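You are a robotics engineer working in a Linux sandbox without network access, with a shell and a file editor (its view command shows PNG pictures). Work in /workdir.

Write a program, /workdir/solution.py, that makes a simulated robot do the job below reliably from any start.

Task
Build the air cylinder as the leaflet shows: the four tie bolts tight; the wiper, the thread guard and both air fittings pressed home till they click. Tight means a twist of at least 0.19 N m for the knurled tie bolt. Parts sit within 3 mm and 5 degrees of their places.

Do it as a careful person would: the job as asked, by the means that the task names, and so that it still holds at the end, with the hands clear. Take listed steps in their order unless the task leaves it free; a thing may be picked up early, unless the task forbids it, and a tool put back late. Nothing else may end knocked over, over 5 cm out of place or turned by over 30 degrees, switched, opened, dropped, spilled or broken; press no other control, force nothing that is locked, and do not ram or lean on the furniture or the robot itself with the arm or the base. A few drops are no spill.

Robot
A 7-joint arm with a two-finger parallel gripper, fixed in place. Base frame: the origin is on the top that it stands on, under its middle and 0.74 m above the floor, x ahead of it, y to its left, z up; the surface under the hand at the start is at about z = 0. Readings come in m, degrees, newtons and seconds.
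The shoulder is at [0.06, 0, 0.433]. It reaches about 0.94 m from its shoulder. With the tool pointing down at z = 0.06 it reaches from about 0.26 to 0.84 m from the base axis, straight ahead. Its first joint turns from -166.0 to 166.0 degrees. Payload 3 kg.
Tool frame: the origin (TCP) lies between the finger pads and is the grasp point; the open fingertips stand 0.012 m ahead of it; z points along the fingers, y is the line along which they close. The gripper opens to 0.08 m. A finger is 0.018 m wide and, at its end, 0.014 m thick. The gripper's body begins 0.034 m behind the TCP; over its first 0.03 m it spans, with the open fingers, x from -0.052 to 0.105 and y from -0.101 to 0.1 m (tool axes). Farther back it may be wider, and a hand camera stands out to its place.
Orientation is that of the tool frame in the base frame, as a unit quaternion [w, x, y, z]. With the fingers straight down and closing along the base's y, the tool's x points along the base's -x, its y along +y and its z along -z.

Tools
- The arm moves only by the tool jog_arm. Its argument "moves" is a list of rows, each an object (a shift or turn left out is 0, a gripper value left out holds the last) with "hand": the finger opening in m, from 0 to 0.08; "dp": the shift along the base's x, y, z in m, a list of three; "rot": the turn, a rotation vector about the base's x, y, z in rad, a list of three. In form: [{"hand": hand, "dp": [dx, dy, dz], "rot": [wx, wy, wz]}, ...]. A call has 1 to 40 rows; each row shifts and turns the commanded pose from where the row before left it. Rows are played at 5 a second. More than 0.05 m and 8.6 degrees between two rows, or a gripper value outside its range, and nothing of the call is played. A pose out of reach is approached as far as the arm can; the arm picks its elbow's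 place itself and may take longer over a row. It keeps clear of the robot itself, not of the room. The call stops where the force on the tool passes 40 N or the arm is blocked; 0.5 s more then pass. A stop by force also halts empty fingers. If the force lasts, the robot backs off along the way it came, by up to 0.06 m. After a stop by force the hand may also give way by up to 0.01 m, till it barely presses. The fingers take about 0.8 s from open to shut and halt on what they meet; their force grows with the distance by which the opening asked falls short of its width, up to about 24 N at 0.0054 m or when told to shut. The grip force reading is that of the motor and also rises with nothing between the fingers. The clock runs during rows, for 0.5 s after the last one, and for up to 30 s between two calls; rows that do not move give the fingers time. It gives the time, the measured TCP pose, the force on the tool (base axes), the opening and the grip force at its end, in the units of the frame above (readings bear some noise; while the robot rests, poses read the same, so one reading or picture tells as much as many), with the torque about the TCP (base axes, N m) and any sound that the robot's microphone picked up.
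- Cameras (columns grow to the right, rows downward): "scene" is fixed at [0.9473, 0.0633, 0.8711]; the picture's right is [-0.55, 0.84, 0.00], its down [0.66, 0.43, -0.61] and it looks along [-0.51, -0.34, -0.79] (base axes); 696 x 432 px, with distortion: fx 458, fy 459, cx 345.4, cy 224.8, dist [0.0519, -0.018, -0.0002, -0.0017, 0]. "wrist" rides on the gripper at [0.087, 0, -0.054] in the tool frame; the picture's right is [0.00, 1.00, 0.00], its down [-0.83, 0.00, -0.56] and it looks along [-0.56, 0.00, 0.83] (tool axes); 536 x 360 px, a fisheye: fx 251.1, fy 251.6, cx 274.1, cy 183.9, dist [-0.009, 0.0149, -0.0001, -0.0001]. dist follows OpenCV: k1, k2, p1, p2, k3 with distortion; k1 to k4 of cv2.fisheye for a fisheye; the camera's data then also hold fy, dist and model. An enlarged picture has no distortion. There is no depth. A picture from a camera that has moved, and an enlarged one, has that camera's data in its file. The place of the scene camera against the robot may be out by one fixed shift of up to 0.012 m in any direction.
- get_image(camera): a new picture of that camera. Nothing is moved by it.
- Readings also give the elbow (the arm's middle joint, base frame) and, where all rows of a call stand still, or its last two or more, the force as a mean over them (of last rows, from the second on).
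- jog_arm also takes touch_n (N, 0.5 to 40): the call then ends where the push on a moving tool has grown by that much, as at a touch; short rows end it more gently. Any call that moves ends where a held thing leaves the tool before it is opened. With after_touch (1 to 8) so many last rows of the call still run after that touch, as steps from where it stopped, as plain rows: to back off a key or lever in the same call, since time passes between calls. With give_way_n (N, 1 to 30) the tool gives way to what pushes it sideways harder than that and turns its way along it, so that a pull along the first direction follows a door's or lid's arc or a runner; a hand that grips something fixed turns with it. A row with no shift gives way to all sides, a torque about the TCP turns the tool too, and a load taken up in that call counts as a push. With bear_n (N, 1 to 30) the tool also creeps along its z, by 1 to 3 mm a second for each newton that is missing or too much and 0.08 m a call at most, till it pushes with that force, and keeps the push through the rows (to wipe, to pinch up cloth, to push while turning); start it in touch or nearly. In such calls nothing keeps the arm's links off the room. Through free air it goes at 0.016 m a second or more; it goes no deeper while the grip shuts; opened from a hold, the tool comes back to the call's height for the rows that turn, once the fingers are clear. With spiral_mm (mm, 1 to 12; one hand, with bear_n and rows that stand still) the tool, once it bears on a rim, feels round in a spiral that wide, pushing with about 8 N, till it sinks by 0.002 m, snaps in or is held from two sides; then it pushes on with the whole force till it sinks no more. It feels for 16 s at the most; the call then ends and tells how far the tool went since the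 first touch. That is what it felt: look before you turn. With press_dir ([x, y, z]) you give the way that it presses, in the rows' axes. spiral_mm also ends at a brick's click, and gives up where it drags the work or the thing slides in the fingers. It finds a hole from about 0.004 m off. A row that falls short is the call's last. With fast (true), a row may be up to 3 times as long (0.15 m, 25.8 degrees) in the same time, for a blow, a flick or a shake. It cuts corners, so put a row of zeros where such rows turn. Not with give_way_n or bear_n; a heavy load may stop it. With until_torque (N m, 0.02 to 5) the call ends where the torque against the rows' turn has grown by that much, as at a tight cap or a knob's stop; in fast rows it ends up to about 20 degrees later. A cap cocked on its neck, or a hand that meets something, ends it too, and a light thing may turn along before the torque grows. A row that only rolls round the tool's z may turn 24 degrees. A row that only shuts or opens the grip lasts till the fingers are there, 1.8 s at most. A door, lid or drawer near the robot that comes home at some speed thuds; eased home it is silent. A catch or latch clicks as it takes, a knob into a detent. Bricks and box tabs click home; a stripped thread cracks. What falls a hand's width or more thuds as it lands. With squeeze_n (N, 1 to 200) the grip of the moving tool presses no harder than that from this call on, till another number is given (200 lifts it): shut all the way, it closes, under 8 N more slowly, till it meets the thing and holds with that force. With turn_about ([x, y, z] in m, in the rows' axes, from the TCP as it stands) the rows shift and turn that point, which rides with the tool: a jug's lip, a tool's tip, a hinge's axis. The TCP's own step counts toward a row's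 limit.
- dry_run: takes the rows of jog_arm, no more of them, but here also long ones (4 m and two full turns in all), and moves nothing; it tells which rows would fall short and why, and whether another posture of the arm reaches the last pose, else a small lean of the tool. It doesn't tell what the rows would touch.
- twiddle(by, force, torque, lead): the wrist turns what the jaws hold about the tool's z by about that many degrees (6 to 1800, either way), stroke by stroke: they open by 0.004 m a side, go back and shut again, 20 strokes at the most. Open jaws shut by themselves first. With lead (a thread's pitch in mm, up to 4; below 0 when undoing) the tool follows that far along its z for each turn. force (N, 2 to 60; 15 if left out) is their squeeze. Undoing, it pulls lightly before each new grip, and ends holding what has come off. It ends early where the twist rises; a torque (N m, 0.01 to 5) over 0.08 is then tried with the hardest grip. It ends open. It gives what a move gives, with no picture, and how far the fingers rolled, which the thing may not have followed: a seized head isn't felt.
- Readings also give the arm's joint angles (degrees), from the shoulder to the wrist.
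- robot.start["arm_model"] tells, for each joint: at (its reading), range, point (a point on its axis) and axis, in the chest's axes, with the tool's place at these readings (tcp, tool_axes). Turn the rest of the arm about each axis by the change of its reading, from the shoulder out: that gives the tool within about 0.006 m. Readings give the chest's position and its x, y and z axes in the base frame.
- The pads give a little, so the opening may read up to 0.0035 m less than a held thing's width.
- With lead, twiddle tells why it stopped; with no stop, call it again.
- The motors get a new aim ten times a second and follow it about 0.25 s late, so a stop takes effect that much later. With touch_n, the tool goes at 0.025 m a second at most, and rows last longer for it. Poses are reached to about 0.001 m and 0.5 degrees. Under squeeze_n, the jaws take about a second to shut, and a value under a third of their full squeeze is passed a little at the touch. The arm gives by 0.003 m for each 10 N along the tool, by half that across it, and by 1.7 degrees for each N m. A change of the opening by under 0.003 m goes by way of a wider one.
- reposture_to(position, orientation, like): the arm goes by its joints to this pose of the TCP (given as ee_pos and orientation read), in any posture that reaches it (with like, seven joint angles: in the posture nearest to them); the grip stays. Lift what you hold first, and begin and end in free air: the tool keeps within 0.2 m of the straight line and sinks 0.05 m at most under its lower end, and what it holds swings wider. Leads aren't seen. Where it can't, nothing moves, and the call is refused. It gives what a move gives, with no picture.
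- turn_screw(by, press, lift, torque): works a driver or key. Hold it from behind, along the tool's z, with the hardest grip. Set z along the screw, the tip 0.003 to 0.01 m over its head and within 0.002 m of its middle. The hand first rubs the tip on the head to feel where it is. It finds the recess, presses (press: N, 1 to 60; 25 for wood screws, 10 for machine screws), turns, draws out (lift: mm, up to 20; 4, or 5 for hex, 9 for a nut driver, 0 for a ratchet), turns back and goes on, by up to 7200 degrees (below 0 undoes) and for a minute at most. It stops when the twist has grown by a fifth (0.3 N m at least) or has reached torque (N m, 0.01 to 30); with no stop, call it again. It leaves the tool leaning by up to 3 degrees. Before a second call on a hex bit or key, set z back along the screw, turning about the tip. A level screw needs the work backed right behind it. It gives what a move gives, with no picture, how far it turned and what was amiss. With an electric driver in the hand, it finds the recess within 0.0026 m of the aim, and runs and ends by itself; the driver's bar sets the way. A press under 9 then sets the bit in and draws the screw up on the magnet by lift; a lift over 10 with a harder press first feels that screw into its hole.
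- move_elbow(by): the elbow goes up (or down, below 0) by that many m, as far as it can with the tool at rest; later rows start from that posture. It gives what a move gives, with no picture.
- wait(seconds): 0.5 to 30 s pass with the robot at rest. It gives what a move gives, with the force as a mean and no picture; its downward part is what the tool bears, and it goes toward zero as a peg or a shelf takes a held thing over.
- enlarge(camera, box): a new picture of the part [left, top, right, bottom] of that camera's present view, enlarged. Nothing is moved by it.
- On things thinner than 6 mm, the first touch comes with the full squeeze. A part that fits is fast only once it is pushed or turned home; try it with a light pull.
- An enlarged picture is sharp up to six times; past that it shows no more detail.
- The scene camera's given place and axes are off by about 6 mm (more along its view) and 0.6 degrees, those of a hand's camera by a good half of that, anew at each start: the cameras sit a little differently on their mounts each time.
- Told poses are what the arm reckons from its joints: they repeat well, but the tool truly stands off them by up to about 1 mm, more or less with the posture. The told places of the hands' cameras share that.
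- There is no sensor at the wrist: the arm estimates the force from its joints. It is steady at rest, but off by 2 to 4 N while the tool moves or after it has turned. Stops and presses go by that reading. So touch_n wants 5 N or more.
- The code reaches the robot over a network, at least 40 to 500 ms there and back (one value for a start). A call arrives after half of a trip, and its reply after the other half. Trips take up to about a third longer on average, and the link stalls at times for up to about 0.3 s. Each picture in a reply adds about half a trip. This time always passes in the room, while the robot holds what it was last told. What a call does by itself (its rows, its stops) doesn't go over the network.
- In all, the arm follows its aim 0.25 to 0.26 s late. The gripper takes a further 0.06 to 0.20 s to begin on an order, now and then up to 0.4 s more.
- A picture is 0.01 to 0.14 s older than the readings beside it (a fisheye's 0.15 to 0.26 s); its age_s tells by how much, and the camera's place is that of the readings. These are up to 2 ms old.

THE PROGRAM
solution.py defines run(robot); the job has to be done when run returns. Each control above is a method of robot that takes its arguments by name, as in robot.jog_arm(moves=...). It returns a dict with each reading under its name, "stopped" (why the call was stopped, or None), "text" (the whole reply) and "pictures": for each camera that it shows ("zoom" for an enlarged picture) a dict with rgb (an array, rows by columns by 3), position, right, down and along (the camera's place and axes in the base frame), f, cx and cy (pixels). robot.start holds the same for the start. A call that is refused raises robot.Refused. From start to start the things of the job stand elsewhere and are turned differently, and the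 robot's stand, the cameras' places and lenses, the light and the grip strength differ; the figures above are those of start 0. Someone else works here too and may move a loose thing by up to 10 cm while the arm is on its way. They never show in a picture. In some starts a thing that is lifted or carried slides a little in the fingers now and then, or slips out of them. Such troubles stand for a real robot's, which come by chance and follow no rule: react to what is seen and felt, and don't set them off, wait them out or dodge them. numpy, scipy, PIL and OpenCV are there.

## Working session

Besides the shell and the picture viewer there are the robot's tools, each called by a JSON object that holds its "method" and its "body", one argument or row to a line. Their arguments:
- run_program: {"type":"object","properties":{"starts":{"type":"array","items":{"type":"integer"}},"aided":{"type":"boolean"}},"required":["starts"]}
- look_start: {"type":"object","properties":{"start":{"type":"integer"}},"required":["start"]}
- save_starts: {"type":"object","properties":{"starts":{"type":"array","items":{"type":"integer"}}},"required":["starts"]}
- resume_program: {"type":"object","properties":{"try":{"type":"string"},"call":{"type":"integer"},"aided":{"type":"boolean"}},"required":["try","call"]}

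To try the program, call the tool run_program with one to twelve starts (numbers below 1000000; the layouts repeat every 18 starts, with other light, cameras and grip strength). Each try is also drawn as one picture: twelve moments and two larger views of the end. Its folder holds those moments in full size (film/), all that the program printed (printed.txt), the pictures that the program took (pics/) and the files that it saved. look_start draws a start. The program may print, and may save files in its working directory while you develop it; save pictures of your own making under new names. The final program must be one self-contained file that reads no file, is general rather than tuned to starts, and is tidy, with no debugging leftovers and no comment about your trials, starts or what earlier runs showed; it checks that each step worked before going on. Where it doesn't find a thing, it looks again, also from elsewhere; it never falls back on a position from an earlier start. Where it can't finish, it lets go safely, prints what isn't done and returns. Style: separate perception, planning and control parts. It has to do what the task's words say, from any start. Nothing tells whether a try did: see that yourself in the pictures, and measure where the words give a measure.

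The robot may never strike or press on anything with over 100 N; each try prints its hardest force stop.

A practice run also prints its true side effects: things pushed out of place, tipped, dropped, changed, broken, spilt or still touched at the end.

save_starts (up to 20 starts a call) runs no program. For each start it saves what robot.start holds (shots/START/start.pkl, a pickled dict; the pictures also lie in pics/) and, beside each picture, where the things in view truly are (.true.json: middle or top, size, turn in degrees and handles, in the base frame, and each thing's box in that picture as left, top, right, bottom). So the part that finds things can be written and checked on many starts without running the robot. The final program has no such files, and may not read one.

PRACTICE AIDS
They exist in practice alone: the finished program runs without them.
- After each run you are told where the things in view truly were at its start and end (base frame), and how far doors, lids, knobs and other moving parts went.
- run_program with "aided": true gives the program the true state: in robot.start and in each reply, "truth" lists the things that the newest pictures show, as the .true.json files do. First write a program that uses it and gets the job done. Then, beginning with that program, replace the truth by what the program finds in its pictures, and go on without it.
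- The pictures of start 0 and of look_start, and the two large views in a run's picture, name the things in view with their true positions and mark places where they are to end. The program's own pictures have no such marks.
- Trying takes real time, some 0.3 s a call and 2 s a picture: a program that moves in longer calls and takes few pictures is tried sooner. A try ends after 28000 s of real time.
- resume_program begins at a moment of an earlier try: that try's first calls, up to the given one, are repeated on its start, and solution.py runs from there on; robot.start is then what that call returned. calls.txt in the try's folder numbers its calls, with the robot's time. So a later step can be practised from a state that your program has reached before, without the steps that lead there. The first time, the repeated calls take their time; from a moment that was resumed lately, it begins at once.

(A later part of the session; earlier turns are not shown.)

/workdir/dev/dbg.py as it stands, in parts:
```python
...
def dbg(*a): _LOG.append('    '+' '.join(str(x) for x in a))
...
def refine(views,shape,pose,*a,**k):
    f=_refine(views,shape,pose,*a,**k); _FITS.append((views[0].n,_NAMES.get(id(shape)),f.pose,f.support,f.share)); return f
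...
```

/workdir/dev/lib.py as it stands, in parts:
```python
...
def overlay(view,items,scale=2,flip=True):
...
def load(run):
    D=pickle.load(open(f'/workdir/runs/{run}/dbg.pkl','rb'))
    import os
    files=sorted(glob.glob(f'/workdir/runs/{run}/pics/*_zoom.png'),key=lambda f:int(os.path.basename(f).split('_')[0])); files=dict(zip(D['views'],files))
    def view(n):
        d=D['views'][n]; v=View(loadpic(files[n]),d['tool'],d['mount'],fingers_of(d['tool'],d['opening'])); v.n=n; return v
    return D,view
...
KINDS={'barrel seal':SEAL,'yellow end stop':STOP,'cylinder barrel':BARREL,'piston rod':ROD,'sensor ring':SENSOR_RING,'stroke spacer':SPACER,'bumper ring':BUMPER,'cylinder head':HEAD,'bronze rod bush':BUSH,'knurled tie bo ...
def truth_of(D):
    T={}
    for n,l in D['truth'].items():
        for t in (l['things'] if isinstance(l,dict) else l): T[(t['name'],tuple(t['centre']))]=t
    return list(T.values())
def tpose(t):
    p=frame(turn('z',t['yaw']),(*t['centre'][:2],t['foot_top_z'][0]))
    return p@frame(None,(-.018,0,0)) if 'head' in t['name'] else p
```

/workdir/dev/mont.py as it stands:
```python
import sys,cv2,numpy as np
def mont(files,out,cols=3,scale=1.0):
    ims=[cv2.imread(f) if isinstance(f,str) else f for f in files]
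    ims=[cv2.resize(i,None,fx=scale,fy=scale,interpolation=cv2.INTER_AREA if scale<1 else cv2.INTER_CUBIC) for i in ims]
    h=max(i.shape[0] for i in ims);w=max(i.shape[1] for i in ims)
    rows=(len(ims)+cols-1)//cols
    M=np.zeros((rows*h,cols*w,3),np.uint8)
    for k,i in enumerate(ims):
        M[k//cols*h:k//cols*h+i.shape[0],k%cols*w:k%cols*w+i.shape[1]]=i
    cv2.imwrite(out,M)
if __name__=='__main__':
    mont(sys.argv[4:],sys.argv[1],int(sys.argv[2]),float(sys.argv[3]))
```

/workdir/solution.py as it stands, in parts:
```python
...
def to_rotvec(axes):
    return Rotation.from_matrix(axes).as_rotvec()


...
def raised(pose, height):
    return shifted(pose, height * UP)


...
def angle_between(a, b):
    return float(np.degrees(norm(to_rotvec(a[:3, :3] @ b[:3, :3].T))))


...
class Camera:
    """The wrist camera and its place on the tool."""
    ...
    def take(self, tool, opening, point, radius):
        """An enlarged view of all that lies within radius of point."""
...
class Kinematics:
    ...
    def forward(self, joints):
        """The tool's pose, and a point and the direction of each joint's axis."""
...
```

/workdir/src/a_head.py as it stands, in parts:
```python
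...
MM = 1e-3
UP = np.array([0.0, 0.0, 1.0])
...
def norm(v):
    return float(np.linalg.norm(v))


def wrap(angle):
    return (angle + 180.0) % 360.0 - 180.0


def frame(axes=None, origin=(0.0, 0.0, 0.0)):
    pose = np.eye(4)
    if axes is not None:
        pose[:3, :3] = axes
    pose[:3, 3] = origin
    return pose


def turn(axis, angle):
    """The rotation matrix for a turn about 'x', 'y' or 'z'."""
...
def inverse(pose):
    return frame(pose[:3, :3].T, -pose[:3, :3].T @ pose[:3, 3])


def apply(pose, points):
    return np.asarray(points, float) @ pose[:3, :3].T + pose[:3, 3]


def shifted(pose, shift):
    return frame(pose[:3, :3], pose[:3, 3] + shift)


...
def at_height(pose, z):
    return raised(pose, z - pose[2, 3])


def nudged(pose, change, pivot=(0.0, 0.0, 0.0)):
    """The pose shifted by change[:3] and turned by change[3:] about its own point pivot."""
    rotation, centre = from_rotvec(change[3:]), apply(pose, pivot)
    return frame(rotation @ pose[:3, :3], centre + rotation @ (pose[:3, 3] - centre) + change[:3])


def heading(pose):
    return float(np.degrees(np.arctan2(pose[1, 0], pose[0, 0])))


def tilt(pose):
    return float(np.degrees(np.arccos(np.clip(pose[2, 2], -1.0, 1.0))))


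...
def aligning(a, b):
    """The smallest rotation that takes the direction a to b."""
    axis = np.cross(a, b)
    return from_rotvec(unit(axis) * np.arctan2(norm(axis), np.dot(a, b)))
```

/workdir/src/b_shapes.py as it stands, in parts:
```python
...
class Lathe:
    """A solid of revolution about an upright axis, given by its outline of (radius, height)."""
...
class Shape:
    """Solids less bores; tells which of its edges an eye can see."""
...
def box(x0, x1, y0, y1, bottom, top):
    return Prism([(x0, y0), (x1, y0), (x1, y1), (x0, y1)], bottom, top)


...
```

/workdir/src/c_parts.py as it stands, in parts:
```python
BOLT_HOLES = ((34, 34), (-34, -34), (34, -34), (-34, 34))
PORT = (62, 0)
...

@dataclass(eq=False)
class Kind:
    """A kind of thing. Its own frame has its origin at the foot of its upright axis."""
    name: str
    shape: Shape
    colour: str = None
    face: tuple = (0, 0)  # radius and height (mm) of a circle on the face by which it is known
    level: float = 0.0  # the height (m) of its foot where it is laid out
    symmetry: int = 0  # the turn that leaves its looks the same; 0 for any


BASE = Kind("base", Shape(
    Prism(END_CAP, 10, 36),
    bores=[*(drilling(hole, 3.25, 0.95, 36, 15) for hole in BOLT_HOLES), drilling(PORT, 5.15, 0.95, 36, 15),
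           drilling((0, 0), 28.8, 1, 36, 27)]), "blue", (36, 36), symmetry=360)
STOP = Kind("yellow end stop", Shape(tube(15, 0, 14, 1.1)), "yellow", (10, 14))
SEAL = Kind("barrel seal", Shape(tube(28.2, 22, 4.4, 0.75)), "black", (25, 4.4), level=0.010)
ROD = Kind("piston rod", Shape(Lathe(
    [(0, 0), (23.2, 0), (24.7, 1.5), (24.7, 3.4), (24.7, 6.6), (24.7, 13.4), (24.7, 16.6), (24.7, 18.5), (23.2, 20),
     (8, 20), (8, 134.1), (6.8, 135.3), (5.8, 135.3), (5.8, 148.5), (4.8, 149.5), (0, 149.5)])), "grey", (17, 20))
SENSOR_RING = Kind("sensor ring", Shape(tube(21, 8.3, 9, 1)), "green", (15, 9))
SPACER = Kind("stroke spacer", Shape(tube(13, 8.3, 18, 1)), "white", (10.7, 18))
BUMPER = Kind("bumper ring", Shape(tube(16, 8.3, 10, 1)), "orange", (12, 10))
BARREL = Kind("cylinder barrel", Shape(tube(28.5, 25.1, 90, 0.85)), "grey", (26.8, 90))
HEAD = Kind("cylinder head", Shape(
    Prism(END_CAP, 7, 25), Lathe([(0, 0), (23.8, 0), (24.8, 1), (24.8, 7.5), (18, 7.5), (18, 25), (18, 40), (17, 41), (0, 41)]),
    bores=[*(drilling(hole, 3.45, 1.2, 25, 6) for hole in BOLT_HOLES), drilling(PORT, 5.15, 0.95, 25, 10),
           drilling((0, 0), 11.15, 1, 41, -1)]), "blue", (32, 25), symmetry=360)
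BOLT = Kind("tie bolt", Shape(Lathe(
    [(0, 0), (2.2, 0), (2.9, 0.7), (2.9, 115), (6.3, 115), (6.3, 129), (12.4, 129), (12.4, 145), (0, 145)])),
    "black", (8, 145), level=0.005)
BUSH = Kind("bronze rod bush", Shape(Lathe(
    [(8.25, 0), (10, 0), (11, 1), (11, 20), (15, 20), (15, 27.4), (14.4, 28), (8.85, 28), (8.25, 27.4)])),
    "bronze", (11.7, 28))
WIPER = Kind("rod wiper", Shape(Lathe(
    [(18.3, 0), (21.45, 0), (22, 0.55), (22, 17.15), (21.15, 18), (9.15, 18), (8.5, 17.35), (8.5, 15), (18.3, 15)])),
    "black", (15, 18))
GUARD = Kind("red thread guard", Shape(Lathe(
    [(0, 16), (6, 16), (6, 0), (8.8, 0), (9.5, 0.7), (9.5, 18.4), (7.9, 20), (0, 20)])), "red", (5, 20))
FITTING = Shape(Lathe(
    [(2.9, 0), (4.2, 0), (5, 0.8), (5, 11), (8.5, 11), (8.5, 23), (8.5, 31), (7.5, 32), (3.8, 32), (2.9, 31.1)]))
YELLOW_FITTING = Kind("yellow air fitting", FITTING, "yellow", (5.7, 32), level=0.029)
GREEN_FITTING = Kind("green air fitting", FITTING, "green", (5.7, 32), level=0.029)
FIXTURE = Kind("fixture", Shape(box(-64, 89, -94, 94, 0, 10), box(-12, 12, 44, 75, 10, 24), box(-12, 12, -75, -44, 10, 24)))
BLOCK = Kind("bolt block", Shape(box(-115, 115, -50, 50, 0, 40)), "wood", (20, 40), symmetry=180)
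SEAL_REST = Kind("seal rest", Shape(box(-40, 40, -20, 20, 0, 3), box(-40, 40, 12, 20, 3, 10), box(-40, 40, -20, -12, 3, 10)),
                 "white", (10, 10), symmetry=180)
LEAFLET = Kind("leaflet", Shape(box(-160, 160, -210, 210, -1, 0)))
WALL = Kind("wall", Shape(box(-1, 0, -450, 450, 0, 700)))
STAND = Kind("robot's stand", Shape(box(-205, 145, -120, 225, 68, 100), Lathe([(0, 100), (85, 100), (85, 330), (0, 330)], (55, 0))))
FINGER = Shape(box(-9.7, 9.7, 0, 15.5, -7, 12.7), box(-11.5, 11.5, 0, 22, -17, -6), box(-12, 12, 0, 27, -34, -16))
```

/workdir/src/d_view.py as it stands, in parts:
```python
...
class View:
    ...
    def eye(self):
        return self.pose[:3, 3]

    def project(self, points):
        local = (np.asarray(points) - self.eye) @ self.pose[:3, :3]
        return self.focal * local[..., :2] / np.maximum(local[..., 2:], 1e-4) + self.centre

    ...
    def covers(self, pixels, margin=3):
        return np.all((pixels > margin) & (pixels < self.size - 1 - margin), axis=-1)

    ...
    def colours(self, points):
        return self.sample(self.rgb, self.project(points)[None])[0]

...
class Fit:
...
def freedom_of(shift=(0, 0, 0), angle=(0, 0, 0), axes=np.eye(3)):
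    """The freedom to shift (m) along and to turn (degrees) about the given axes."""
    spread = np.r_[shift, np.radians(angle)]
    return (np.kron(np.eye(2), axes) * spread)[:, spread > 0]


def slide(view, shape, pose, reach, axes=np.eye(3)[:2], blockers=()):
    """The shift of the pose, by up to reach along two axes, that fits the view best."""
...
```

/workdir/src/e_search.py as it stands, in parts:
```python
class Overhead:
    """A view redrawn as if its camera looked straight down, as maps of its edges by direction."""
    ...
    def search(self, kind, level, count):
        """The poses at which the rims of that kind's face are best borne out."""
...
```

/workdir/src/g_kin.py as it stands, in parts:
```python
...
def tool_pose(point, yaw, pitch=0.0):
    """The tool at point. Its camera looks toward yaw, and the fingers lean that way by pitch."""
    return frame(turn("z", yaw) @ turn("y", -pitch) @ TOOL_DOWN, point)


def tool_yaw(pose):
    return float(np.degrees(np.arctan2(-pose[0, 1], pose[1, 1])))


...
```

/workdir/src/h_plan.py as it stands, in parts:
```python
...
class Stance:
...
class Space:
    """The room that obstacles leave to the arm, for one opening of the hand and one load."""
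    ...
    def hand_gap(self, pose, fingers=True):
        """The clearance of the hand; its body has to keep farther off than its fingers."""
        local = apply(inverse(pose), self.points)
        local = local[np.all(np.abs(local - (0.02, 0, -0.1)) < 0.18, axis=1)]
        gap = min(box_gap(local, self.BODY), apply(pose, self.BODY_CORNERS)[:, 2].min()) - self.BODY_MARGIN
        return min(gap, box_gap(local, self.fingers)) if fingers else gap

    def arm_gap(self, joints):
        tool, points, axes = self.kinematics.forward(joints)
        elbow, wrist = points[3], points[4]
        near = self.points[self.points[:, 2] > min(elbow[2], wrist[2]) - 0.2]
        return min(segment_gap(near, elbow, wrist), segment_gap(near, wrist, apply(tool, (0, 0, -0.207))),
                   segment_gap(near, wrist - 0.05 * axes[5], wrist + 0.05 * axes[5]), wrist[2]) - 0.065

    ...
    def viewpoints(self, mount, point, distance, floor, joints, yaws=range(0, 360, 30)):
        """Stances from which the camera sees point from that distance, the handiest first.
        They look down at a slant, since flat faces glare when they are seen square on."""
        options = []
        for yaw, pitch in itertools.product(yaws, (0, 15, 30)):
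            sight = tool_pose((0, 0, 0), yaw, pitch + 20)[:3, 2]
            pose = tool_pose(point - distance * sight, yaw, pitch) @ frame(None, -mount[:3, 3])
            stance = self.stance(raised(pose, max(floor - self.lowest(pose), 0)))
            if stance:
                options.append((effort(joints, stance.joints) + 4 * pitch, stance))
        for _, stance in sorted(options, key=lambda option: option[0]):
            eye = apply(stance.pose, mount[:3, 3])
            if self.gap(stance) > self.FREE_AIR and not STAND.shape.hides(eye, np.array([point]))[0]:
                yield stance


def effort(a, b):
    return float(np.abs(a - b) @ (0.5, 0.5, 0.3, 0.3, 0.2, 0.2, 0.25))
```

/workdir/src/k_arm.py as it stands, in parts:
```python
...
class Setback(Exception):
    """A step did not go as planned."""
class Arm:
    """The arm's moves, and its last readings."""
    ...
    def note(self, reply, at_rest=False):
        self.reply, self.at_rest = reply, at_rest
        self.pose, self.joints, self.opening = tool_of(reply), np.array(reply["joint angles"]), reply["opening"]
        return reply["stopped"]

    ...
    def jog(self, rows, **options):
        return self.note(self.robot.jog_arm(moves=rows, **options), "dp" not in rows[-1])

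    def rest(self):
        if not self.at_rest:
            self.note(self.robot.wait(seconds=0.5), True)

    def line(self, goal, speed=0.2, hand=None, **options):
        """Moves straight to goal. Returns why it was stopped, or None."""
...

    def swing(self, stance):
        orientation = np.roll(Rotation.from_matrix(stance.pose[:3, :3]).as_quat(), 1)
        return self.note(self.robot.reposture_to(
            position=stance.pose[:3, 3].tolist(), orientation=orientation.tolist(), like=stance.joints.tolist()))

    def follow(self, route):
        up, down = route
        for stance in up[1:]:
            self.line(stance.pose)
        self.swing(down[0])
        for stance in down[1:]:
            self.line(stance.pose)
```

```bash
cd /workdir && python3 - <<'E'
s=open('src/c_parts.py').read()
s=s.replace('''LEAFLET = Kind("leaflet", Shape(box(-160, 160, -210, 210, -1, 0)))''','''LEAFLET = Kind("leaflet", Shape(box(-303, 0, -215, 215, -1, 0)))
LEAFLET_LEAN = 60''')
s=s.replace('''STAND = Kind("robot's stand", Shape(box(-205, 145, -120, 225, 68, 100), Lathe([(0, 100), (85, 100), (85, 330), (0, 330)], (55, 0))))''',
'''STAND = Kind("robot's stand", Shape(
    box(-205, 146, -127, 222, 68, 100), Lathe([(0, 100), (85, 100), (85, 330), (0, 330)], (55, 0))))''')
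s=s.replace('''    symmetry: int = 0  # the turn that leaves its looks the same; 0 for any
''','''    symmetry: int = 0  # the turn that leaves its looks the same; 0 for any
    lean: float = 0.0  # how far it may lean where it is laid out
''')
s=s.replace('''"black", (8, 145), level=0.005)''','''"black", (8, 145), level=0.005, lean=1.5)''')
s=s.rstrip()+'''


@dataclass
class Step:
    """One part of the leaflet: where it goes and how it is handled. Lengths are in mm."""
    kind: Kind
    seat: tuple  # where its foot ends, in the base's frame
    mate: Kind  # what it is aimed at
    width: float  # its width where it is gripped
    grip: tuple  # the heights on it of the fingertips and of the top of the gripped stretch
    gates: tuple  # the heights over its seat at which it meets a rim
    pitches: tuple = (0,)  # leans of the hand with which it can be put in, the best first
    release: float = 0.0  # the height over its seat at which the hand has to let go
    yaw: float = 0.0
    clicks: bool = False


STEPS = (
    Step(STOP, (0, 0, 22), BASE, 30, (10, 14), (5,), release=4.5),
    Step(SEAL, (0, 0, 27), BASE, 56.4, (1.5, 4.4), (9,), release=8),
    Step(ROD, (0, 0, 36), BASE, 16, (110, 134), (0,)),
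    Step(SENSOR_RING, (0, 0, 56), ROD, 42, (2, 9), (129.5, 115.3), release=85),
    Step(SPACER, (0, 0, 65), ROD, 26, (7, 18), (120.5, 106.3), release=71),
    Step(BUMPER, (0, 0, 83), ROD, 32, (2, 10), (102.5, 88.3), release=58),
    Step(BARREL, (0, 0, 31.4), BASE, 57, (66, 90), (154, 24.6, 4.6), pitches=(-50, -55)),
    Step(HEAD, (0, 0, 114.4), BARREL, 36, (30, 41), (71, 7), yaw=90),
    *(Step(BOLT, (*hole, 24.4), HEAD, 24.8, (132.5, 145), (115, 11.6)) for hole in BOLT_HOLES),
    Step(BUSH, (0, 0, 135.4), HEAD, 30, (21, 28), (50, 36, 20)),
    Step(WIPER, (0, 0, 148.4), HEAD, 44, (4, 18), (37, 8), clicks=True),
    Step(GUARD, (0, 0, 171), HEAD, 19, (6, 20), (14.5,), clicks=True),
    Step(YELLOW_FITTING, (0, 62, 128.4), HEAD, 17, (17, 32), (11,), clicks=True),
    Step(GREEN_FITTING, (*PORT, 25), BASE, 17, (13, 32), (11,), pitches=(37, 33, 41), clicks=True),
)


'''
open('src/c_parts.py','w').write(s)
E
cat > src/f_bench.py <<'E'
HUES = {"red": (-15, 10), "orange": (10, 23), "bronze": (23, 34), "yellow": (34, 65), "green": (100, 170),
        "blue": (190, 230), "wood": (12, 45)}
SHADES = {"black": (0, 0.8), "grey": (0.6, 9), "white": (1.15, 9)}
CLEAR_FIT, FAIR_FIT = 0.6, 0.45


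@dataclass(eq=False)
class Thing:
    kind: Kind
    pose: np.ndarray = None
    support: float = 0.0  # how well it was seen there; 0 when it has since been missed
    loose: bool = True

    @property
    def body(self):
        return self.kind.shape, self.pose

    @property
    def middle(self):
        return apply(self.pose, self.kind.shape.middle)


class Bench:
    """What is known of the things on the bench, and how views add to it."""

    def __init__(self):
        self.base, self.fixture, self.leaflet, self.wall = (Thing(kind, loose=False) for kind in (BASE, FIXTURE, LEAFLET, WALL))
        self.parts = [Thing(step.kind) for step in STEPS]
        self.things = [Thing(STAND, np.eye(4), loose=False), self.base, self.fixture, self.leaflet, self.wall,
                       Thing(BLOCK), *self.parts, Thing(SEAL_REST)]
        self.table_colour = np.ones(3)

    def thing(self, kind):
        return next(thing for thing in self.things if thing.kind is kind)

    def bodies(self, *without):
        return [thing.body for thing in self.things if thing.pose is not None and thing not in without]

    def floor(self, *without):
        """The height above which no loose thing is met, wherever it may have been put."""
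        tops = [thing.kind.level + thing.kind.shape.height for thing in self.things if thing.loose and thing not in without]
        return max(tops) + 0.025

    def set_base(self, pose):
        self.base.pose = self.fixture.pose = pose
        self.set_leaflet(pose @ frame(turn("y", LEAFLET_LEAN), (-0.2, 0, 0)))

    def set_leaflet(self, pose):
        """The leaflet stands before a wall, so the arm stays on this side of it."""
        self.leaflet.pose = pose
        behind = apply(inverse(self.base.pose), pose[:3, 3])[0] - 0.19
        self.wall.pose = self.base.pose @ frame(None, (behind, 0, 0))

    def has_colour(self, view, kind, pose):
        around = np.linspace(0, 2 * np.pi, 24, endpoint=False)
        radius, height = kind.face
        points = np.c_[radius * np.cos(around), radius * np.sin(around), height + 0 * around] * MM
        colour = np.median(view.colours(apply(pose, points)), axis=0) / self.table_colour
        hue, saturation, value = cv2.cvtColor(np.float32([[colour]]), cv2.COLOR_RGB2HSV)[0, 0]
        if kind.colour in HUES:
            low, high = HUES[kind.colour]
            return saturation > 0.22 and (hue - low) % 360 <= high - low
        low, high = SHADES[kind.colour]
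        return saturation * min(value, 1) < 0.2 and low <= value <= high

    def fit(self, view, thing, pose, reach=0.0):
        """The thing's pose near the given one, standing on the same level."""
        kind, others = thing.kind, self.bodies(thing)
        if reach:
            pose = slide(view, kind.shape, pose, reach, blockers=others).pose
        freedom = freedom_of((0.004, 0.004, 0.0004), (kind.lean, kind.lean, 2 if kind.symmetry else 0))
        return refine([view], kind.shape, pose, freedom, others, (0, 0, kind.face[1] * MM), (3, 2, 1.5, 1))

    def find_base(self, view):
        self.table_colour = np.median(view.rgb[::4, ::4].reshape(-1, 3), axis=0)
        fits = [fit_base(view, pose) for pose in Overhead(view).search(BASE, 0.0, 3)]
        best = max(fits, key=lambda fit: fit.support * fit.share)
        if best.support * best.share < CLEAR_FIT:
            return False
        self.set_base(frame(turn("z", heading(best.pose)), (*best.pose[:2, 3], 0.0)))
        return True

    def find_leaflet(self, view):
        poses = [nudged(self.leaflet.pose, (0, 0, 0, 0, 0, np.radians(yaw))) for yaw in np.arange(-15, 15.1, 1.0)]
        best = max((slide(view, LEAFLET.shape, pose, 0.09) for pose in poses), key=lambda fit: fit.support)
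        best = refine([view], LEAFLET.shape, best.pose, freedom_of((0.01, 0.01, 0.003), (1, 1, 2)), windows=(6, 4, 3, 2, 1))
        if best.support > FAIR_FIT:
            self.set_leaflet(best.pose)
        return best.support > FAIR_FIT

    def notice(self, view, content=CLEAR_FIT):
        """Checks the loose things that a wide view should show, and searches it for those that are
        not known as well as content."""
        loose = [thing for thing in self.things if thing.loose]
        for thing in loose:
            if thing.support and view.covers(view.project(thing.middle), 20):
                fit = self.fit(view, thing, thing.pose, 0.004)
                if fit.share > 0.7 and fit.support < 0.38:
                    thing.support = 0.0
        wanted = dict.fromkeys(thing.kind for thing in loose if thing.support < content)
        overhead = Overhead(view) if wanted else None
        for kind in wanted:
            alike = [thing for thing in loose if thing.kind is kind]
            for pose in overhead.search(kind, kind.level, 4 + 2 * len(alike)):
                if self.has_colour(view, kind, pose):
                    self.consider(view, alike, pose)

    def consider(self, view, alike, pose):
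        """Takes the pose for one of several like things, if it is better founded than what is known."""
        def is_there(other):
            return other.pose is not None and norm(other.pose[:3, 3] - pose[:3, 3]) < 0.02

        thing = min(alike, key=lambda other: (not is_there(other), other.support))
        fit = self.fit(view, thing, pose)
        support = fit.support * min(fit.share / 0.75, 1.0)
        rivals = [other.support if other.loose else 1.0 for other in (self.base, *self.parts) if is_there(other)]
        if support > max(thing.support, FAIR_FIT, *rivals):
            thing.pose, thing.support = at_height(fit.pose, pose[2, 3]), support


def fit_base(view, pose):
    freedom = freedom_of((0.01, 0.01, 0.01), (1, 1, 2))
    return refine([view], BASE.shape, pose, freedom, pivot=(0, 0, BASE.shape.height), windows=(5, 4, 3, 2, 1.5, 1, 1))


def fit_held(view, shape, hold, others):
    """The pose of a held shape that was at hold in the tool's frame and may have slid between the pads."""
    pose, axes = view.tool @ hold, view.tool[:3, :3]
    pivot = apply(inverse(hold), (0, 0, 0.006))
    freedom = freedom_of((0.002, 0.0005, 0.002), (0.7, 3, 1), axes)
    best = Fit(pose)
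    for angle in (0, 5, -5, 11, -11, 18, -18):
        guess = nudged(pose, np.r_[0, 0, 0, np.radians(angle) * axes[:, 1]], pivot)
        guess = slide(view, shape, guess, 0.006 if angle else 0.003, axes.T[[0, 2]], others).pose
        fit = refine([view], shape, guess, freedom, others, pivot, (8, 5, 3, 2, 1.5, 1))
        best = max(best, fit, key=lambda fit: fit.support)
        if best.support > CLEAR_FIT:
            break
    return best


E
cat > src/i_grasp.py <<'E'
PAD = np.array([(x, 0, z) for x in np.linspace(-9, 9, 19) for z in np.linspace(-5.5, 12, 18)]) * MM
SHIFT_PITCHES = (10, -10, 20, -20, 30, -30, -40, -50, -60)


def grasp_pose(step, pose, yaw, pitch):
    """The tool's pose with the pads' contact centred on the axis of the upright part."""
    tool = tool_pose((0, 0, 0), yaw, pitch)
    pad, (tips, top) = apply(tool, PAD), np.array(step.grip) * MM
    contact = pad[pad[:, 2] <= pad[:, 2].min() + top - tips].mean(0)
    tool = shifted(tool, (-contact[0], -contact[1], tips - pad[:, 2].min()))
    return frame(aligning(UP, pose[:3, 2]), pose[:3, 3]) @ tool


def opening_for(step):
    return min(step.width * MM + 0.014, 0.08)


def best_stances(space, poses, joints, fingers=True):
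    """The stances for those (pose, cost) options that are in reach and clear, the best first."""
    options = []
    for pose, cost in poses:
        gap = space.hand_gap(pose, fingers)
        stance = space.stance(pose) if gap > 1.5 * MM else None
        if stance and space.arm_gap(stance.joints) > 0:
            slack = np.abs(space.kinematics.limits - stance.joints[:, None]).min()
            cost += effort(joints, stance.joints) + 10 * max(15 - gap / MM, 0) + 8 * max(15 - slack, 0)
            options.append((cost + abs(stance.joints[2]), stance))
    return [stance for _, stance in sorted(options, key=lambda option: option[0])]


def grasps(space, step, pose, pitch, joints):
    if step.kind.symmetry:
        yaws = [(heading(pose) + yaw, abs(wrap(2 * yaw + 180))) for yaw in range(0, 360, 15)]
    else:
        yaws = [(yaw, 0) for yaw in range(0, 360, 10)]
    return best_stances(space, [(grasp_pose(step, pose, yaw, pitch), cost) for yaw, cost in yaws], joints)


def placings(space, kind, seat, hold, joints, fingers=False):
    """Stances that put a part, held at hold in the tool's frame, at seat."""
    yaws = [0] if kind.symmetry else range(0, 360, 15)
    facing = tool_yaw(seat @ inverse(hold)) - heading(seat)
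    poses = [seat @ frame(turn("z", 0 if kind.symmetry else yaw - facing)) @ inverse(hold) for yaw in yaws]
    return best_stances(space, [(pose, 0) for pose in poses], joints, fingers)


E
cat > /tmp/x.py <<'E'
import sys; sys.path.insert(0,'dev')
from lib import *
for s in (1,4,5,8):
    D,view=load(f'008_start{s}'); T=truth_of(D); ns=list(D['views']); b=Bench(); t=time.time()
    print(b.find_base(view(ns[0])),b.table_colour); b.set_base(D['base']); print(b.find_leaflet(view(ns[7])),(inverse(D['base'])@b.leaflet.pose)[:3,3],tilt(b.leaflet.pose),time.time()-t)
    for n in ns[8:]: b.notice(view(n),.8)
    print(time.time()-t)
    for th in b.things:
        if th.loose:
            tp=[tpose(t) for t in T if KINDS[t['name']] is th.kind]
            print(th.kind.name[-8:],round(th.support,2),None if th.pose is None else round(1000*min([norm((th.pose-q)[:2,3]) for q in tp],default=0),1),end='; ')
    print()
    pickle.dump([(t.pose,t.support) for t in b.things],open(f'/tmp/b{s}.pkl','wb'))
    if s==4: mont([overlay(view(n),[t.body for t in b.things if t.pose is not None],1.3) for n in (23,26,38,41)],'pics/a.png',2,1)
E
python3 /tmp/x.py
```

```text
True [108.5457 116.0387 108.3159]
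True [-0.22    0.0461 -0.001 ] 59.32895713997089 7.462745904922485
16.9277024269104
lt block 0.82 0; end stop 0.85 1.6; rel seal 0.83 0.7; ston rod 0.76 1.0; sor ring 0.84 2.4; e spacer 0.84 1.0; per ring 0.88 1.6; r barrel 0.67 0.8; der head 0.71 1.3; tie bolt 0.7 2.2; tie bolt 0.88 3.6; tie bolt 0.89 2.7; tie bolt 0.79 4.8; rod bush 0.82 1.6; od wiper 0.74 1.2; ad guard 0.91 2.1;  fitting 0.91 0;  fitting 0.8 1.1; eal rest 0.53 0; 
True [108.3363 117.2383 116.0181]
True [-0.2215  0.0093 -0.0002] 59.366442900715086 7.268433094024658
16.327330827713013
lt block 0.74 0; end stop 0.81 0.5; rel seal 0.81 0.9; ston rod 0.79 2.3; sor ring 0.87 1.0; e spacer 0.84 1.3; per ring 0.89 1.5; r barrel 0.85 0.6; der head 0.74 0.3; tie bolt 0.78 6.5; tie bolt 0.82 2.9; tie bolt 0.83 3.0; tie bolt 0.83 2.2; rod bush 0.81 2.0; od wiper 0.84 0.9; ad guard 0.9 1.1;  fitting 0.86 0;  fitting 0.87 1.1; eal rest 0.89 0; 
True [92.4538 96.5595 90.5803]
True [-0.2235 -0.0927 -0.0003] 59.21455274478389 7.972559213638306
13.899918794631958
lt block 0.0 None; end stop 0.9 0.5; rel seal 0.82 2.0; ston rod 0.72 2.3; sor ring 0.82 0.5; e spacer 0.83 0.5; per ring 0.86 1.2; r barrel 0.83 0.7; der head 0.73 0.8; tie bolt 0.0 498.2; tie bolt 0.0 None; tie bolt 0.0 None; tie bolt 0.0 None; rod bush 0.0 None; od wiper 0.0 None; ad guard 0.85 1.4;  fitting 0.0 None;  fitting 0.75 1.6; eal rest 0.88 0; 
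True [ 94.9597 101.7923  98.9624]
True [-0.1978  0.0288 -0.0003] 59.498782138396805 7.474116086959839
16.035639762878418
lt block 0.74 0; end stop 0.78 0.5; rel seal 0.82 0.8; ston rod 0.69 1.3; sor ring 0.82 0.3; e spacer 0.8 0.6; per ring 0.82 1.1; r barrel 0.81 1.2; der head 0.72 1.0; tie bolt 0.81 3.9; tie bolt 0.81 4.0; tie bolt 0.81 3.1; tie bolt 0.86 2.4; rod bush 0.86 1.2; od wiper 0.79 1.7; ad guard 0.91 0.7;  fitting 0.85 0;  fitting 0.85 1.0; eal rest 0.83 0; 
```

View /workdir/pics/a.png

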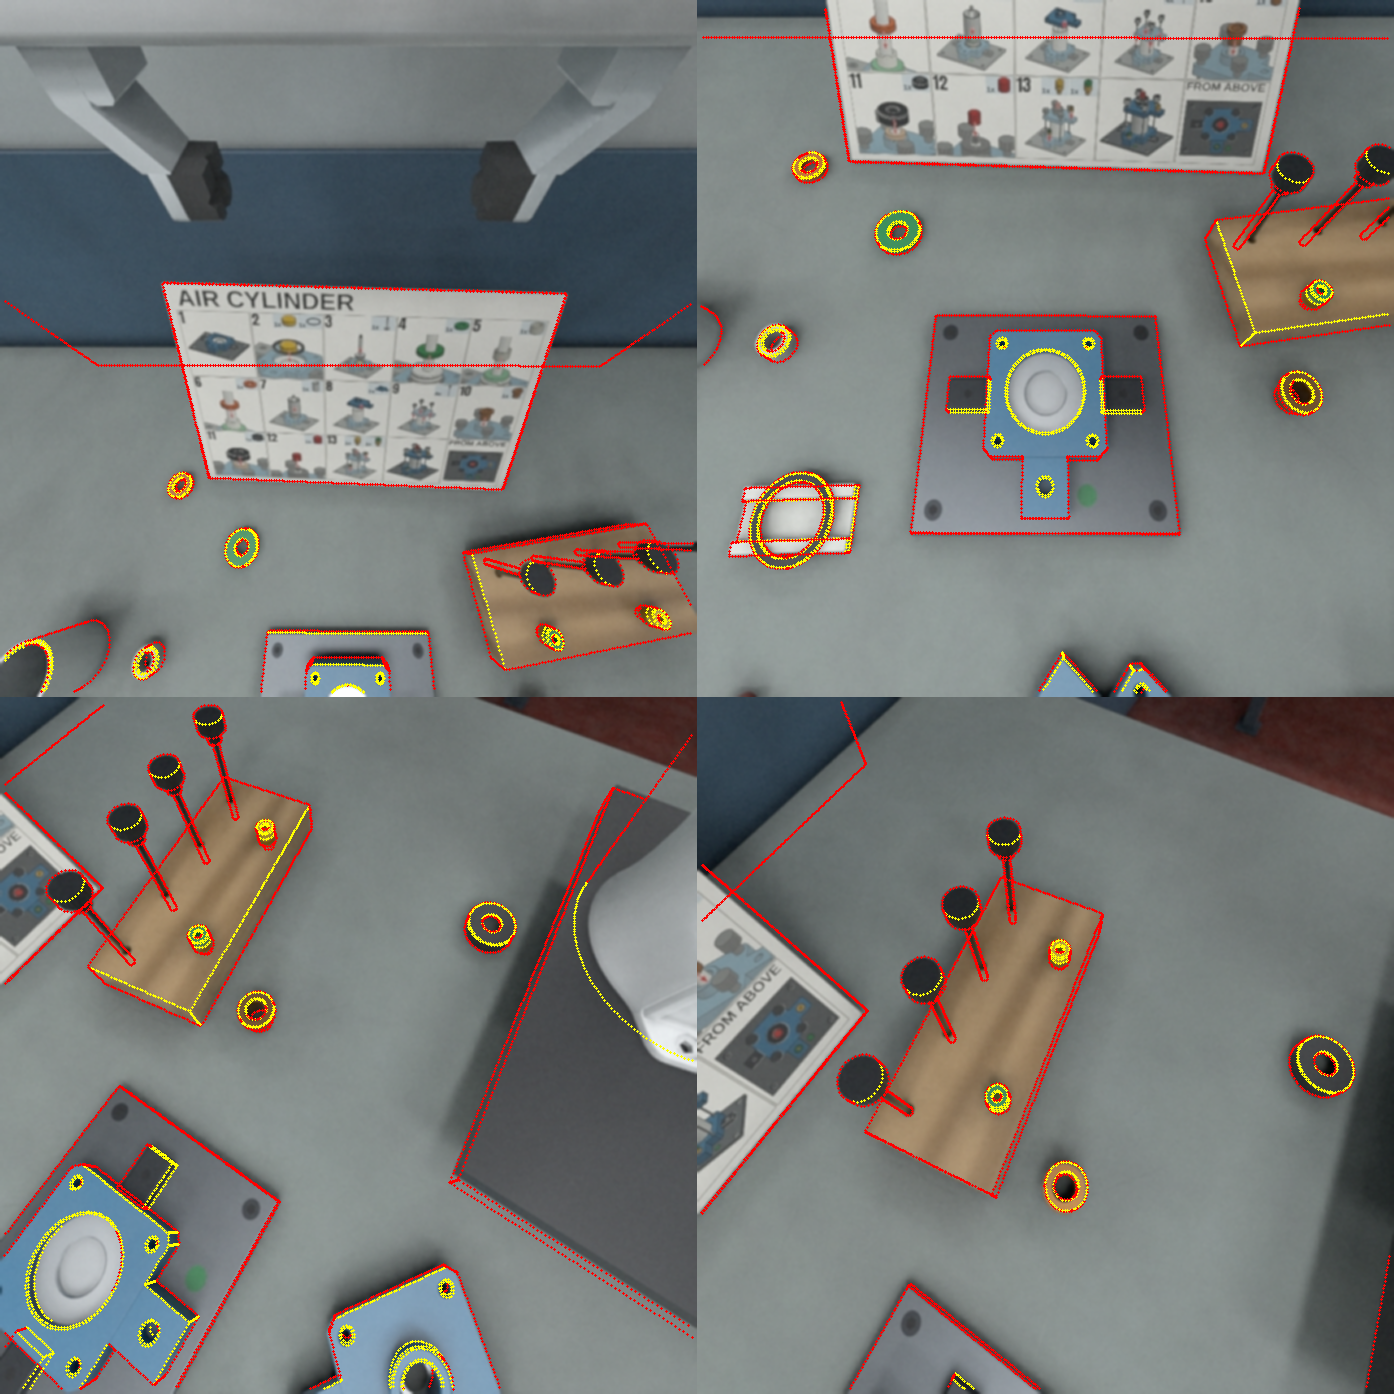

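```bash
cd /workdir && python3 - <<'E'
import re
s=open('src/c_parts.py').read()
a=s.index('STEPS = (')
s=s[:a]+'''STEPS = (
    Step(STOP, BASE, (0, 0, 22), 30, (10, 14), (5,), release=4.5),
    Step(SEAL, BASE, (0, 0, 27), 56.4, (1.5, 4.4), (9,), release=8),
    Step(ROD, BASE, (0, 0, 36), 16, (112, 134), (0,)),
    Step(SENSOR_RING, ROD, (0, 0, 20), 42, (2, 9), (115.3,), release=85),
    Step(SPACER, ROD, (0, 0, 29), 26, (7, 18), (106.3,), release=71),
    Step(BUMPER, ROD, (0, 0, 47), 32, (2, 10), (88.3,), release=58),
    Step(BARREL, BASE, (0, 0, 31.4), 57, (66, 90), (24.6, 4.6), pitches=(-52,)),
    Step(HEAD, BASE, (0, 0, 114.4), 36, (30, 41), (57, 7), yaw=90),
    *(Step(BOLT, HEAD, (*hole, -90), 24.8, (132.5, 145), (115, 11.6)) for hole in BOLT_HOLES),
    Step(BUSH, HEAD, (0, 0, 21), 30, (21, 28), (36, 20)),
    Step(WIPER, HEAD, (0, 0, 34), 44, (4, 18), (8,), clicks=True),
    Step(GUARD, HEAD, (0, 0, 57), 19, (6, 20), (14.5,), clicks=True),
    Step(YELLOW_FITTING, HEAD, (*PORT, 14), 17, (17, 32), (11,), clicks=True),
    Step(GREEN_FITTING, BASE, (*PORT, 25), 17, (13, 32), (11,), pitches=(37, 33, 41), clicks=True),
)


'''
s=s.replace('''    seat: tuple  # where its foot ends, in the base's frame
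    mate: Kind  # what it is aimed at
''','''    mate: Kind  # what it is aimed by
    seat: tuple  # where its foot ends, in the mate's frame
''')
s=s.replace("(85, 330), (0, 330)], (55, 0))","(85, 300), (120, 380), (120, 500), (0, 500)], (55, 0))")
open('src/c_parts.py','w').write(s)
s=open('src/f_bench.py').read()
s=s.replace("[0] - 0.19","[0] - 0.21")
s=s.replace('''        poses = [nudged(self.leaflet.pose, (0, 0, 0, 0, 0, np.radians(yaw))) for yaw in np.arange(-15, 15.1, 1.0)]
''','''        guess = self.leaflet.pose
        poses = [nudged(guess, (*guess[:3, 1] * aside, 0, 0, np.radians(yaw))) for aside in (-0.09, 0.09) for yaw in range(-10, 11)]
''')
open('src/f_bench.py','w').write(s)
s=open('src/h_plan.py').read()
s=s.replace("            if stance:\n                options.append((effort","            if stance and self.kinematics.distance(pose[:3, 3]) > 0.3:\n                options.append((effort")
open('src/h_plan.py','w').write(s)
s=open('src/k_arm.py').read()
a=s.index('    def swing(')
s=s[:a]+'''    def swing(self, stance):
        """Goes by the joints; a swing that is refused as too wide is made in halves."""
        orientation = np.roll(Rotation.from_matrix(stance.pose[:3, :3]).as_quat(), 1)
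        try:
            return self.note(self.robot.reposture_to(
                position=stance.pose[:3, 3].tolist(), orientation=orientation.tolist(), like=stance.joints.tolist()))
        except self.robot.Refused as refusal:
            if np.abs(stance.joints - self.joints).max() < 20:
                raise Setback(f"the arm found no way: {refusal}") from None
            halfway = (self.joints + stance.joints) / 2
            return self.swing(Stance(self.kinematics.forward(halfway)[0], halfway)) or self.swing(stance)

    def follow(self, stances):
        """Goes through free air along straight lines."""
        for stance in stances:
            self.expect(stance.pose, self.line(stance.pose))

    def expect(self, pose, stopped):
        if stopped or norm(pose[:3, 3] - self.pose[:3, 3]) > 0.012:
            raise Setback(f"the arm fell short ({stopped or 'out of reach'})")

    def settle(self, goal, point=(0, 0, 0), tolerance=0.3 * MM):
        """Takes out what friction has left of the way to goal, as measured at a point of the tool."""
        for _ in range(4):
            if norm((apply(goal, point) - apply(self.pose, point)) * (1, 1, 0.6)) < tolerance and angle_between(goal, self.pose) < 0.3:
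                return
            self.line(goal)

    def set_hand(self, opening):
        self.jog([{"hand": float(opening)}, {"rot": [0.0, 0.0, 0.0]}])


'''
open('src/k_arm.py','w').write(s)
E
cat > src/m_job.py <<'E'
class Handler:
    """Looking, travelling, gripping and letting go."""

    def __init__(self, robot):
        self.arm, self.camera, self.bench = Arm(robot), Camera(robot), Bench()
        self.held, self.hold = None, None

    def space(self, *without, opening=None, loaded=True):
        load = (self.held.kind.shape, self.hold) if self.held and loaded else None
        return Space(self.arm.kinematics, self.bench.bodies(self.held, *without), opening or self.arm.opening, load)

    def look(self, point, radius):
        self.arm.rest()
        view = self.camera.take(self.arm.pose, self.arm.opening, point, radius)
        if self.held:
            self.held.pose = view.tool @ self.hold
        return view

    def set_out(self, space, stances, floor=None):
        """Goes to the top of the way down to the first stance that has a route; returns that way."""
        for stance in itertools.islice(stances, 8):
            route = space.route(self.arm.stance, stance, floor or self.bench.floor(self.held))
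            if route:
                up, down = route
                self.arm.follow(up[1:])
                self.arm.expect(down[0].pose, self.arm.swing(down[0]))
                return down
        return None

    def visit(self, point, distance, floor, **options):
        space = self.space()
        way = self.set_out(space, space.viewpoints(self.camera.mount, point, distance, floor, self.arm.joints, **options), floor)
        if way:
            self.arm.follow(way[1:])
        return bool(way)

    def find_base(self):
        """Looks down from where the hand starts, and then round about."""
        above = at_height(self.arm.pose, 0.42)
        self.arm.line(above)
        bearing = self.arm.kinematics.bearing(above[:3, 3])
        for yaw, pitch in ((0, -15), (0, 10), (90, 10), (180, 10), (-90, 10)):
            stance = self.space().stance(tool_pose(above[:3, 3], bearing + yaw, pitch))
            if stance:
                self.arm.swing(stance)
                if self.bench.find_base(self.look(apply(stance.pose, (-0.07, 0, 0.4)), 0.32)):
                    return
        raise Setback("the base was not found")

    def calibrate(self):
        """Learns the camera's mount and the base's pose from views of the base from all sides."""
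        base, sightings = self.bench.base, []
        bearing = self.arm.kinematics.bearing(base.middle)
        for yaw, distance in ((-90, 0.24), (0, 0.24), (90, 0.24), (180, 0.24), (135, 0.34), (-45, 0.34),
                              (45, 0.28), (150, 0.28), (-70, 0.28)):
            if self.visit(base.middle, distance, self.bench.floor(), yaws=[bearing + yaw]):
                view = self.look(base.middle, 0.085)
                guesses = [slide(view, BASE.shape, raised(base.pose, z * MM), 0.018) for z in (-6, -2, 2, 6)]
                fit = fit_base(view, max(guesses, key=lambda guess: guess.support).pose)
                if fit.support > 0.5:
                    sightings.append((view, fit.pose))
            if len(sightings) == 6:
                break
        if len(sightings) < 3:
            raise Setback("the base was not seen clearly enough to calibrate the camera")
        pose, spread = self.camera.calibrate(sightings)
        dbg('calibrated', len(sightings), spread / MM, pose[:3, 3] / MM, heading(pose))
        self.bench.set_base(pose)

    def find_leaflet(self):
        for yaw in (180, 160, 200):
            middle = self.bench.leaflet.middle
            if self.visit(middle, 0.42, 0.28, yaws=[heading(self.bench.base.pose) + yaw]):
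                if self.bench.find_leaflet(self.look(middle, 0.35)):
                    return

    def survey(self, content):
        kinematics = self.arm.kinematics
        for x, y in ((-0.09, 0), (-0.09, 0.32), (0.16, 0.32), (0.16, 0), (0.16, -0.32), (-0.09, -0.32)):
            point = apply(self.bench.base.pose, (x, y, 0))
            point += max(0.27 - kinematics.distance(point), 0) * turn("z", kinematics.bearing(point))[:, 0]
            if self.visit(point, 0.5, 0.25):
                self.bench.notice(self.look(point, 0.26), content)

    def seek(self, thing):
        """Looks for a thing round where it last was, and then all over the bench."""
        if thing.pose is not None:
            point = thing.middle
            if self.visit(point, 0.36, self.bench.floor()):
                self.bench.notice(self.look(point, 0.18))
        if not thing.support:
            self.survey(CLEAR_FIT)
        if not thing.support:
            raise Setback("it was not found")

    def approach(self, step, thing, pitches):
        """Brings the open hand close before the thing; returns the pose at which to grip it."""
        opening = opening_for(step)
        for pitch in pitches:
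            standoff = (thing.kind.shape.height - step.grip[0] * MM) / np.cos(np.radians(pitch)) + 0.025
            space = self.space(opening=max(opening, self.arm.opening))
            stances = grasps(self.space(thing, opening=opening), step, thing.pose, pitch, self.arm.joints)
            stances = (space.stance(grasp.pose @ frame(None, (0, 0, -standoff)), grasp.joints) for grasp in stances)
            way = self.set_out(space, filter(None, stances))
            if way:
                break
        else:
            return None
        before = [other.pose for other in self.bench.things]
        self.bench.notice(self.look(thing.middle, 0.2))
        if not thing.support or any(has_moved(pose, other.pose) for pose, other in zip(before, self.bench.things)):
            raise Setback("something has been moved")
        self.arm.follow(way[1:])
        if self.arm.opening < opening - MM:
            self.arm.set_hand(opening)
        fit = self.bench.fit(self.look(thing.middle, thing.kind.shape.reach + 0.008), thing, thing.pose, 0.005)
        dbg('close look', fit.support, (fit.pose - thing.pose)[:3, 3] / MM, tilt(fit.pose), 'pitch', pitch)
        if fit.support < 0.4:
            thing.support = 0.0
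            raise Setback("it is not where it was seen")
        thing.pose = at_height(fit.pose, thing.pose[2, 3])
        return grasp_pose(step, thing.pose, tool_yaw(way[-1].pose), pitch)

    def grip(self, step, thing, grasp):
        arm = self.arm
        arm.expect(grasp, arm.line(grasp, hand=opening_for(step), touch_n=8))
        arm.settle(grasp)
        arm.set_hand(0.0)
        if not -4.5 < arm.opening / MM - step.width < 1.5:
            arm.set_hand(opening_for(step))
            raise Setback("the fingers did not close on it")
        self.held, self.hold = thing, inverse(arm.pose) @ thing.pose
        self.hold[1, 3] -= apply(self.hold, (0, 0, np.mean(step.grip) * MM))[1]
        sunk = BLOCK.shape.height - thing.pose[2, 3] if thing.kind.lean or thing.kind.shape is FITTING else 0.0
        lifted = shifted(arm.pose, (sunk + 0.008) * thing.pose[:3, 2])
        arm.expect(lifted, arm.line(lifted, 0.06))

    def measure_hold(self):
        shape = self.held.kind.shape
        view = self.look(apply(self.arm.pose @ self.hold, shape.middle), shape.reach + 0.006)
        fit = fit_held(view, shape, self.hold, self.bench.bodies(self.held))
        hold = inverse(view.tool) @ fit.pose
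        dbg('hold', fit.support, (hold - self.hold)[:3, 3] / MM, np.degrees(to_rotvec(hold[:3, :3] @ self.hold[:3, :3].T)))
        if fit.support > 0.4:
            self.hold, self.held.pose = hold, fit.pose
        return fit.support > 0.4

    def let_go(self, step, rise):
        self.arm.set_hand(step.width * MM + 0.007)
        self.held.pose, self.held = self.arm.pose @ self.hold, None
        self.arm.line(raised(self.arm.pose, rise), 0.1)


def has_moved(before, after):
    return after is not None and (before is None or norm(after[:3, 3] - before[:3, 3]) > 0.012)


# ======================================================================================
# The job
# ======================================================================================

class Job(Handler):

    def seat_of(self, step, mate=None):
        mate = self.bench.thing(step.mate).pose if mate is None else mate
        return mate @ frame(turn("z", step.yaw), np.array(step.seat) * MM)

    def sight_seat(self, step):
        """The seat as it appears from the arm's present posture."""
        mate = self.bench.thing(step.mate)
        view = self.look(mate.middle, mate.kind.shape.reach)
        freedom = freedom_of((0.001, 0.001, 0.0005), (0, 0, 0.5 if mate.kind.symmetry else 0))
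        fit = refine([view], mate.kind.shape, mate.pose, freedom, self.bench.bodies(mate), windows=(4, 3, 2, 1.5, 1))
        dbg('mate', fit.support, fit.share, (fit.pose - mate.pose)[:3, 3] / MM, heading(fit.pose) - heading(mate.pose))
        return self.seat_of(step, fit.pose if fit.support > FAIR_FIT else None)

    def insert(self, step, thing):
        arm, seat = self.arm, self.seat_of(step)
        rod = self.bench.thing(ROD)
        hover = step.gates[0] * MM + 0.025
        if not rod.loose and step.seat[:2] == (0, 0):
            hover = rod.pose[2, 3] + ROD.shape.height + 0.012 - seat[2, 3]
        space = self.space()
        stances = placings(self.space(rod), thing.kind, raised(seat, step.release * MM), self.hold, arm.joints)
        stances = (space.stance(raised(stance.pose, hover - step.release * MM), stance.joints) for stance in stances)
        way = self.set_out(space, filter(None, stances))
        if not way:
            raise Setback("there is no way to its place")
        arm.follow(way[1:])
        self.measure_hold()
        seat = self.sight_seat(step)
        if not thing.kind.symmetry:
            seat = frame(aligning(thing.pose[:3, 2], UP) @ thing.pose[:3, :3], seat[:3, 3])
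        goal = seat @ inverse(self.hold)

        def report(label):
            dbg(label, (apply(arm.pose, self.hold[:3, 3]) - seat[:3, 3]) / MM, angle_between(goal, arm.pose))
        for gate in step.gates:
            if arm.line(raised(goal, (gate + 2.5) * MM), 0.05, touch_n=8):
                break
            report('gate')
            arm.settle(raised(goal, (gate + 2) * MM), self.hold[:3, 3])
            report('settled')
        arm.line(raised(goal, (step.release or -4) * MM), 0.012, touch_n=7)
        report('down')
        if step.clicks:
            arm.line(raised(goal, -0.012), 0.006, touch_n=30)
            report('pressed')
        if thing.kind is BOLT:
            for _ in range(3):
                arm.note(self.arm.robot.twiddle(by=1800, torque=0.25, lead=1.0))
                if arm.reply['stopped']:
                    break
        self.let_go(step, max(0.03, thing.kind.shape.height - step.grip[0] * MM + 0.02, (hover - step.release * MM) * (thing.kind is not BOLT)))
        thing.pose, thing.loose = self.seat_of(step), False
        arm.set_hand(0.08)
        view = self.look(thing.middle, thing.kind.shape.reach + 0.01)
        others = self.bench.bodies(thing)
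        guess = slide(view, thing.kind.shape, thing.pose, 0.005, np.array([UP, 0.2 * view.tool[:3, 1]]), others)
        fit = refine([view], thing.kind.shape, guess.pose, freedom_of((0.0005, 0.0005, 0.003), (0, 0, 1 if thing.kind.symmetry else 0)), others)
        dbg('seated', fit.support, fit.share, (fit.pose - thing.pose)[:3, 3] / MM, fit.pose[2, 3] / MM, heading(fit.pose) - heading(thing.pose))
        if fit.support > FAIR_FIT:
            thing.pose = fit.pose

    def run(self):
        self.find_base()
        self.calibrate()
        self.find_leaflet()
        self.survey(0.8)
        for step, thing in zip(STEPS, self.bench.parts):
            dbg('=====', thing.kind.name)
            for attempt in range(3):
                try:
                    if not thing.support:
                        self.seek(thing)
                    grasp = self.approach(step, thing, (*step.pitches, *SHIFT_PITCHES))
                    self.grip(step, thing, grasp)
                    break
                except Setback as setback:
                    print(thing.kind.name, setback)
            self.insert(step, thing)


def run(robot):
    Job(robot).run()
E
cat > dev/mk.sh <<'E'
#!/bin/sh
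cd /workdir && cat src/*.py "$@" dev/dbg.py > solution.py && python3 -B -c "import solution" && echo built
E
chmod +x dev/mk.sh; dev/mk.sh
```

```text
built
```

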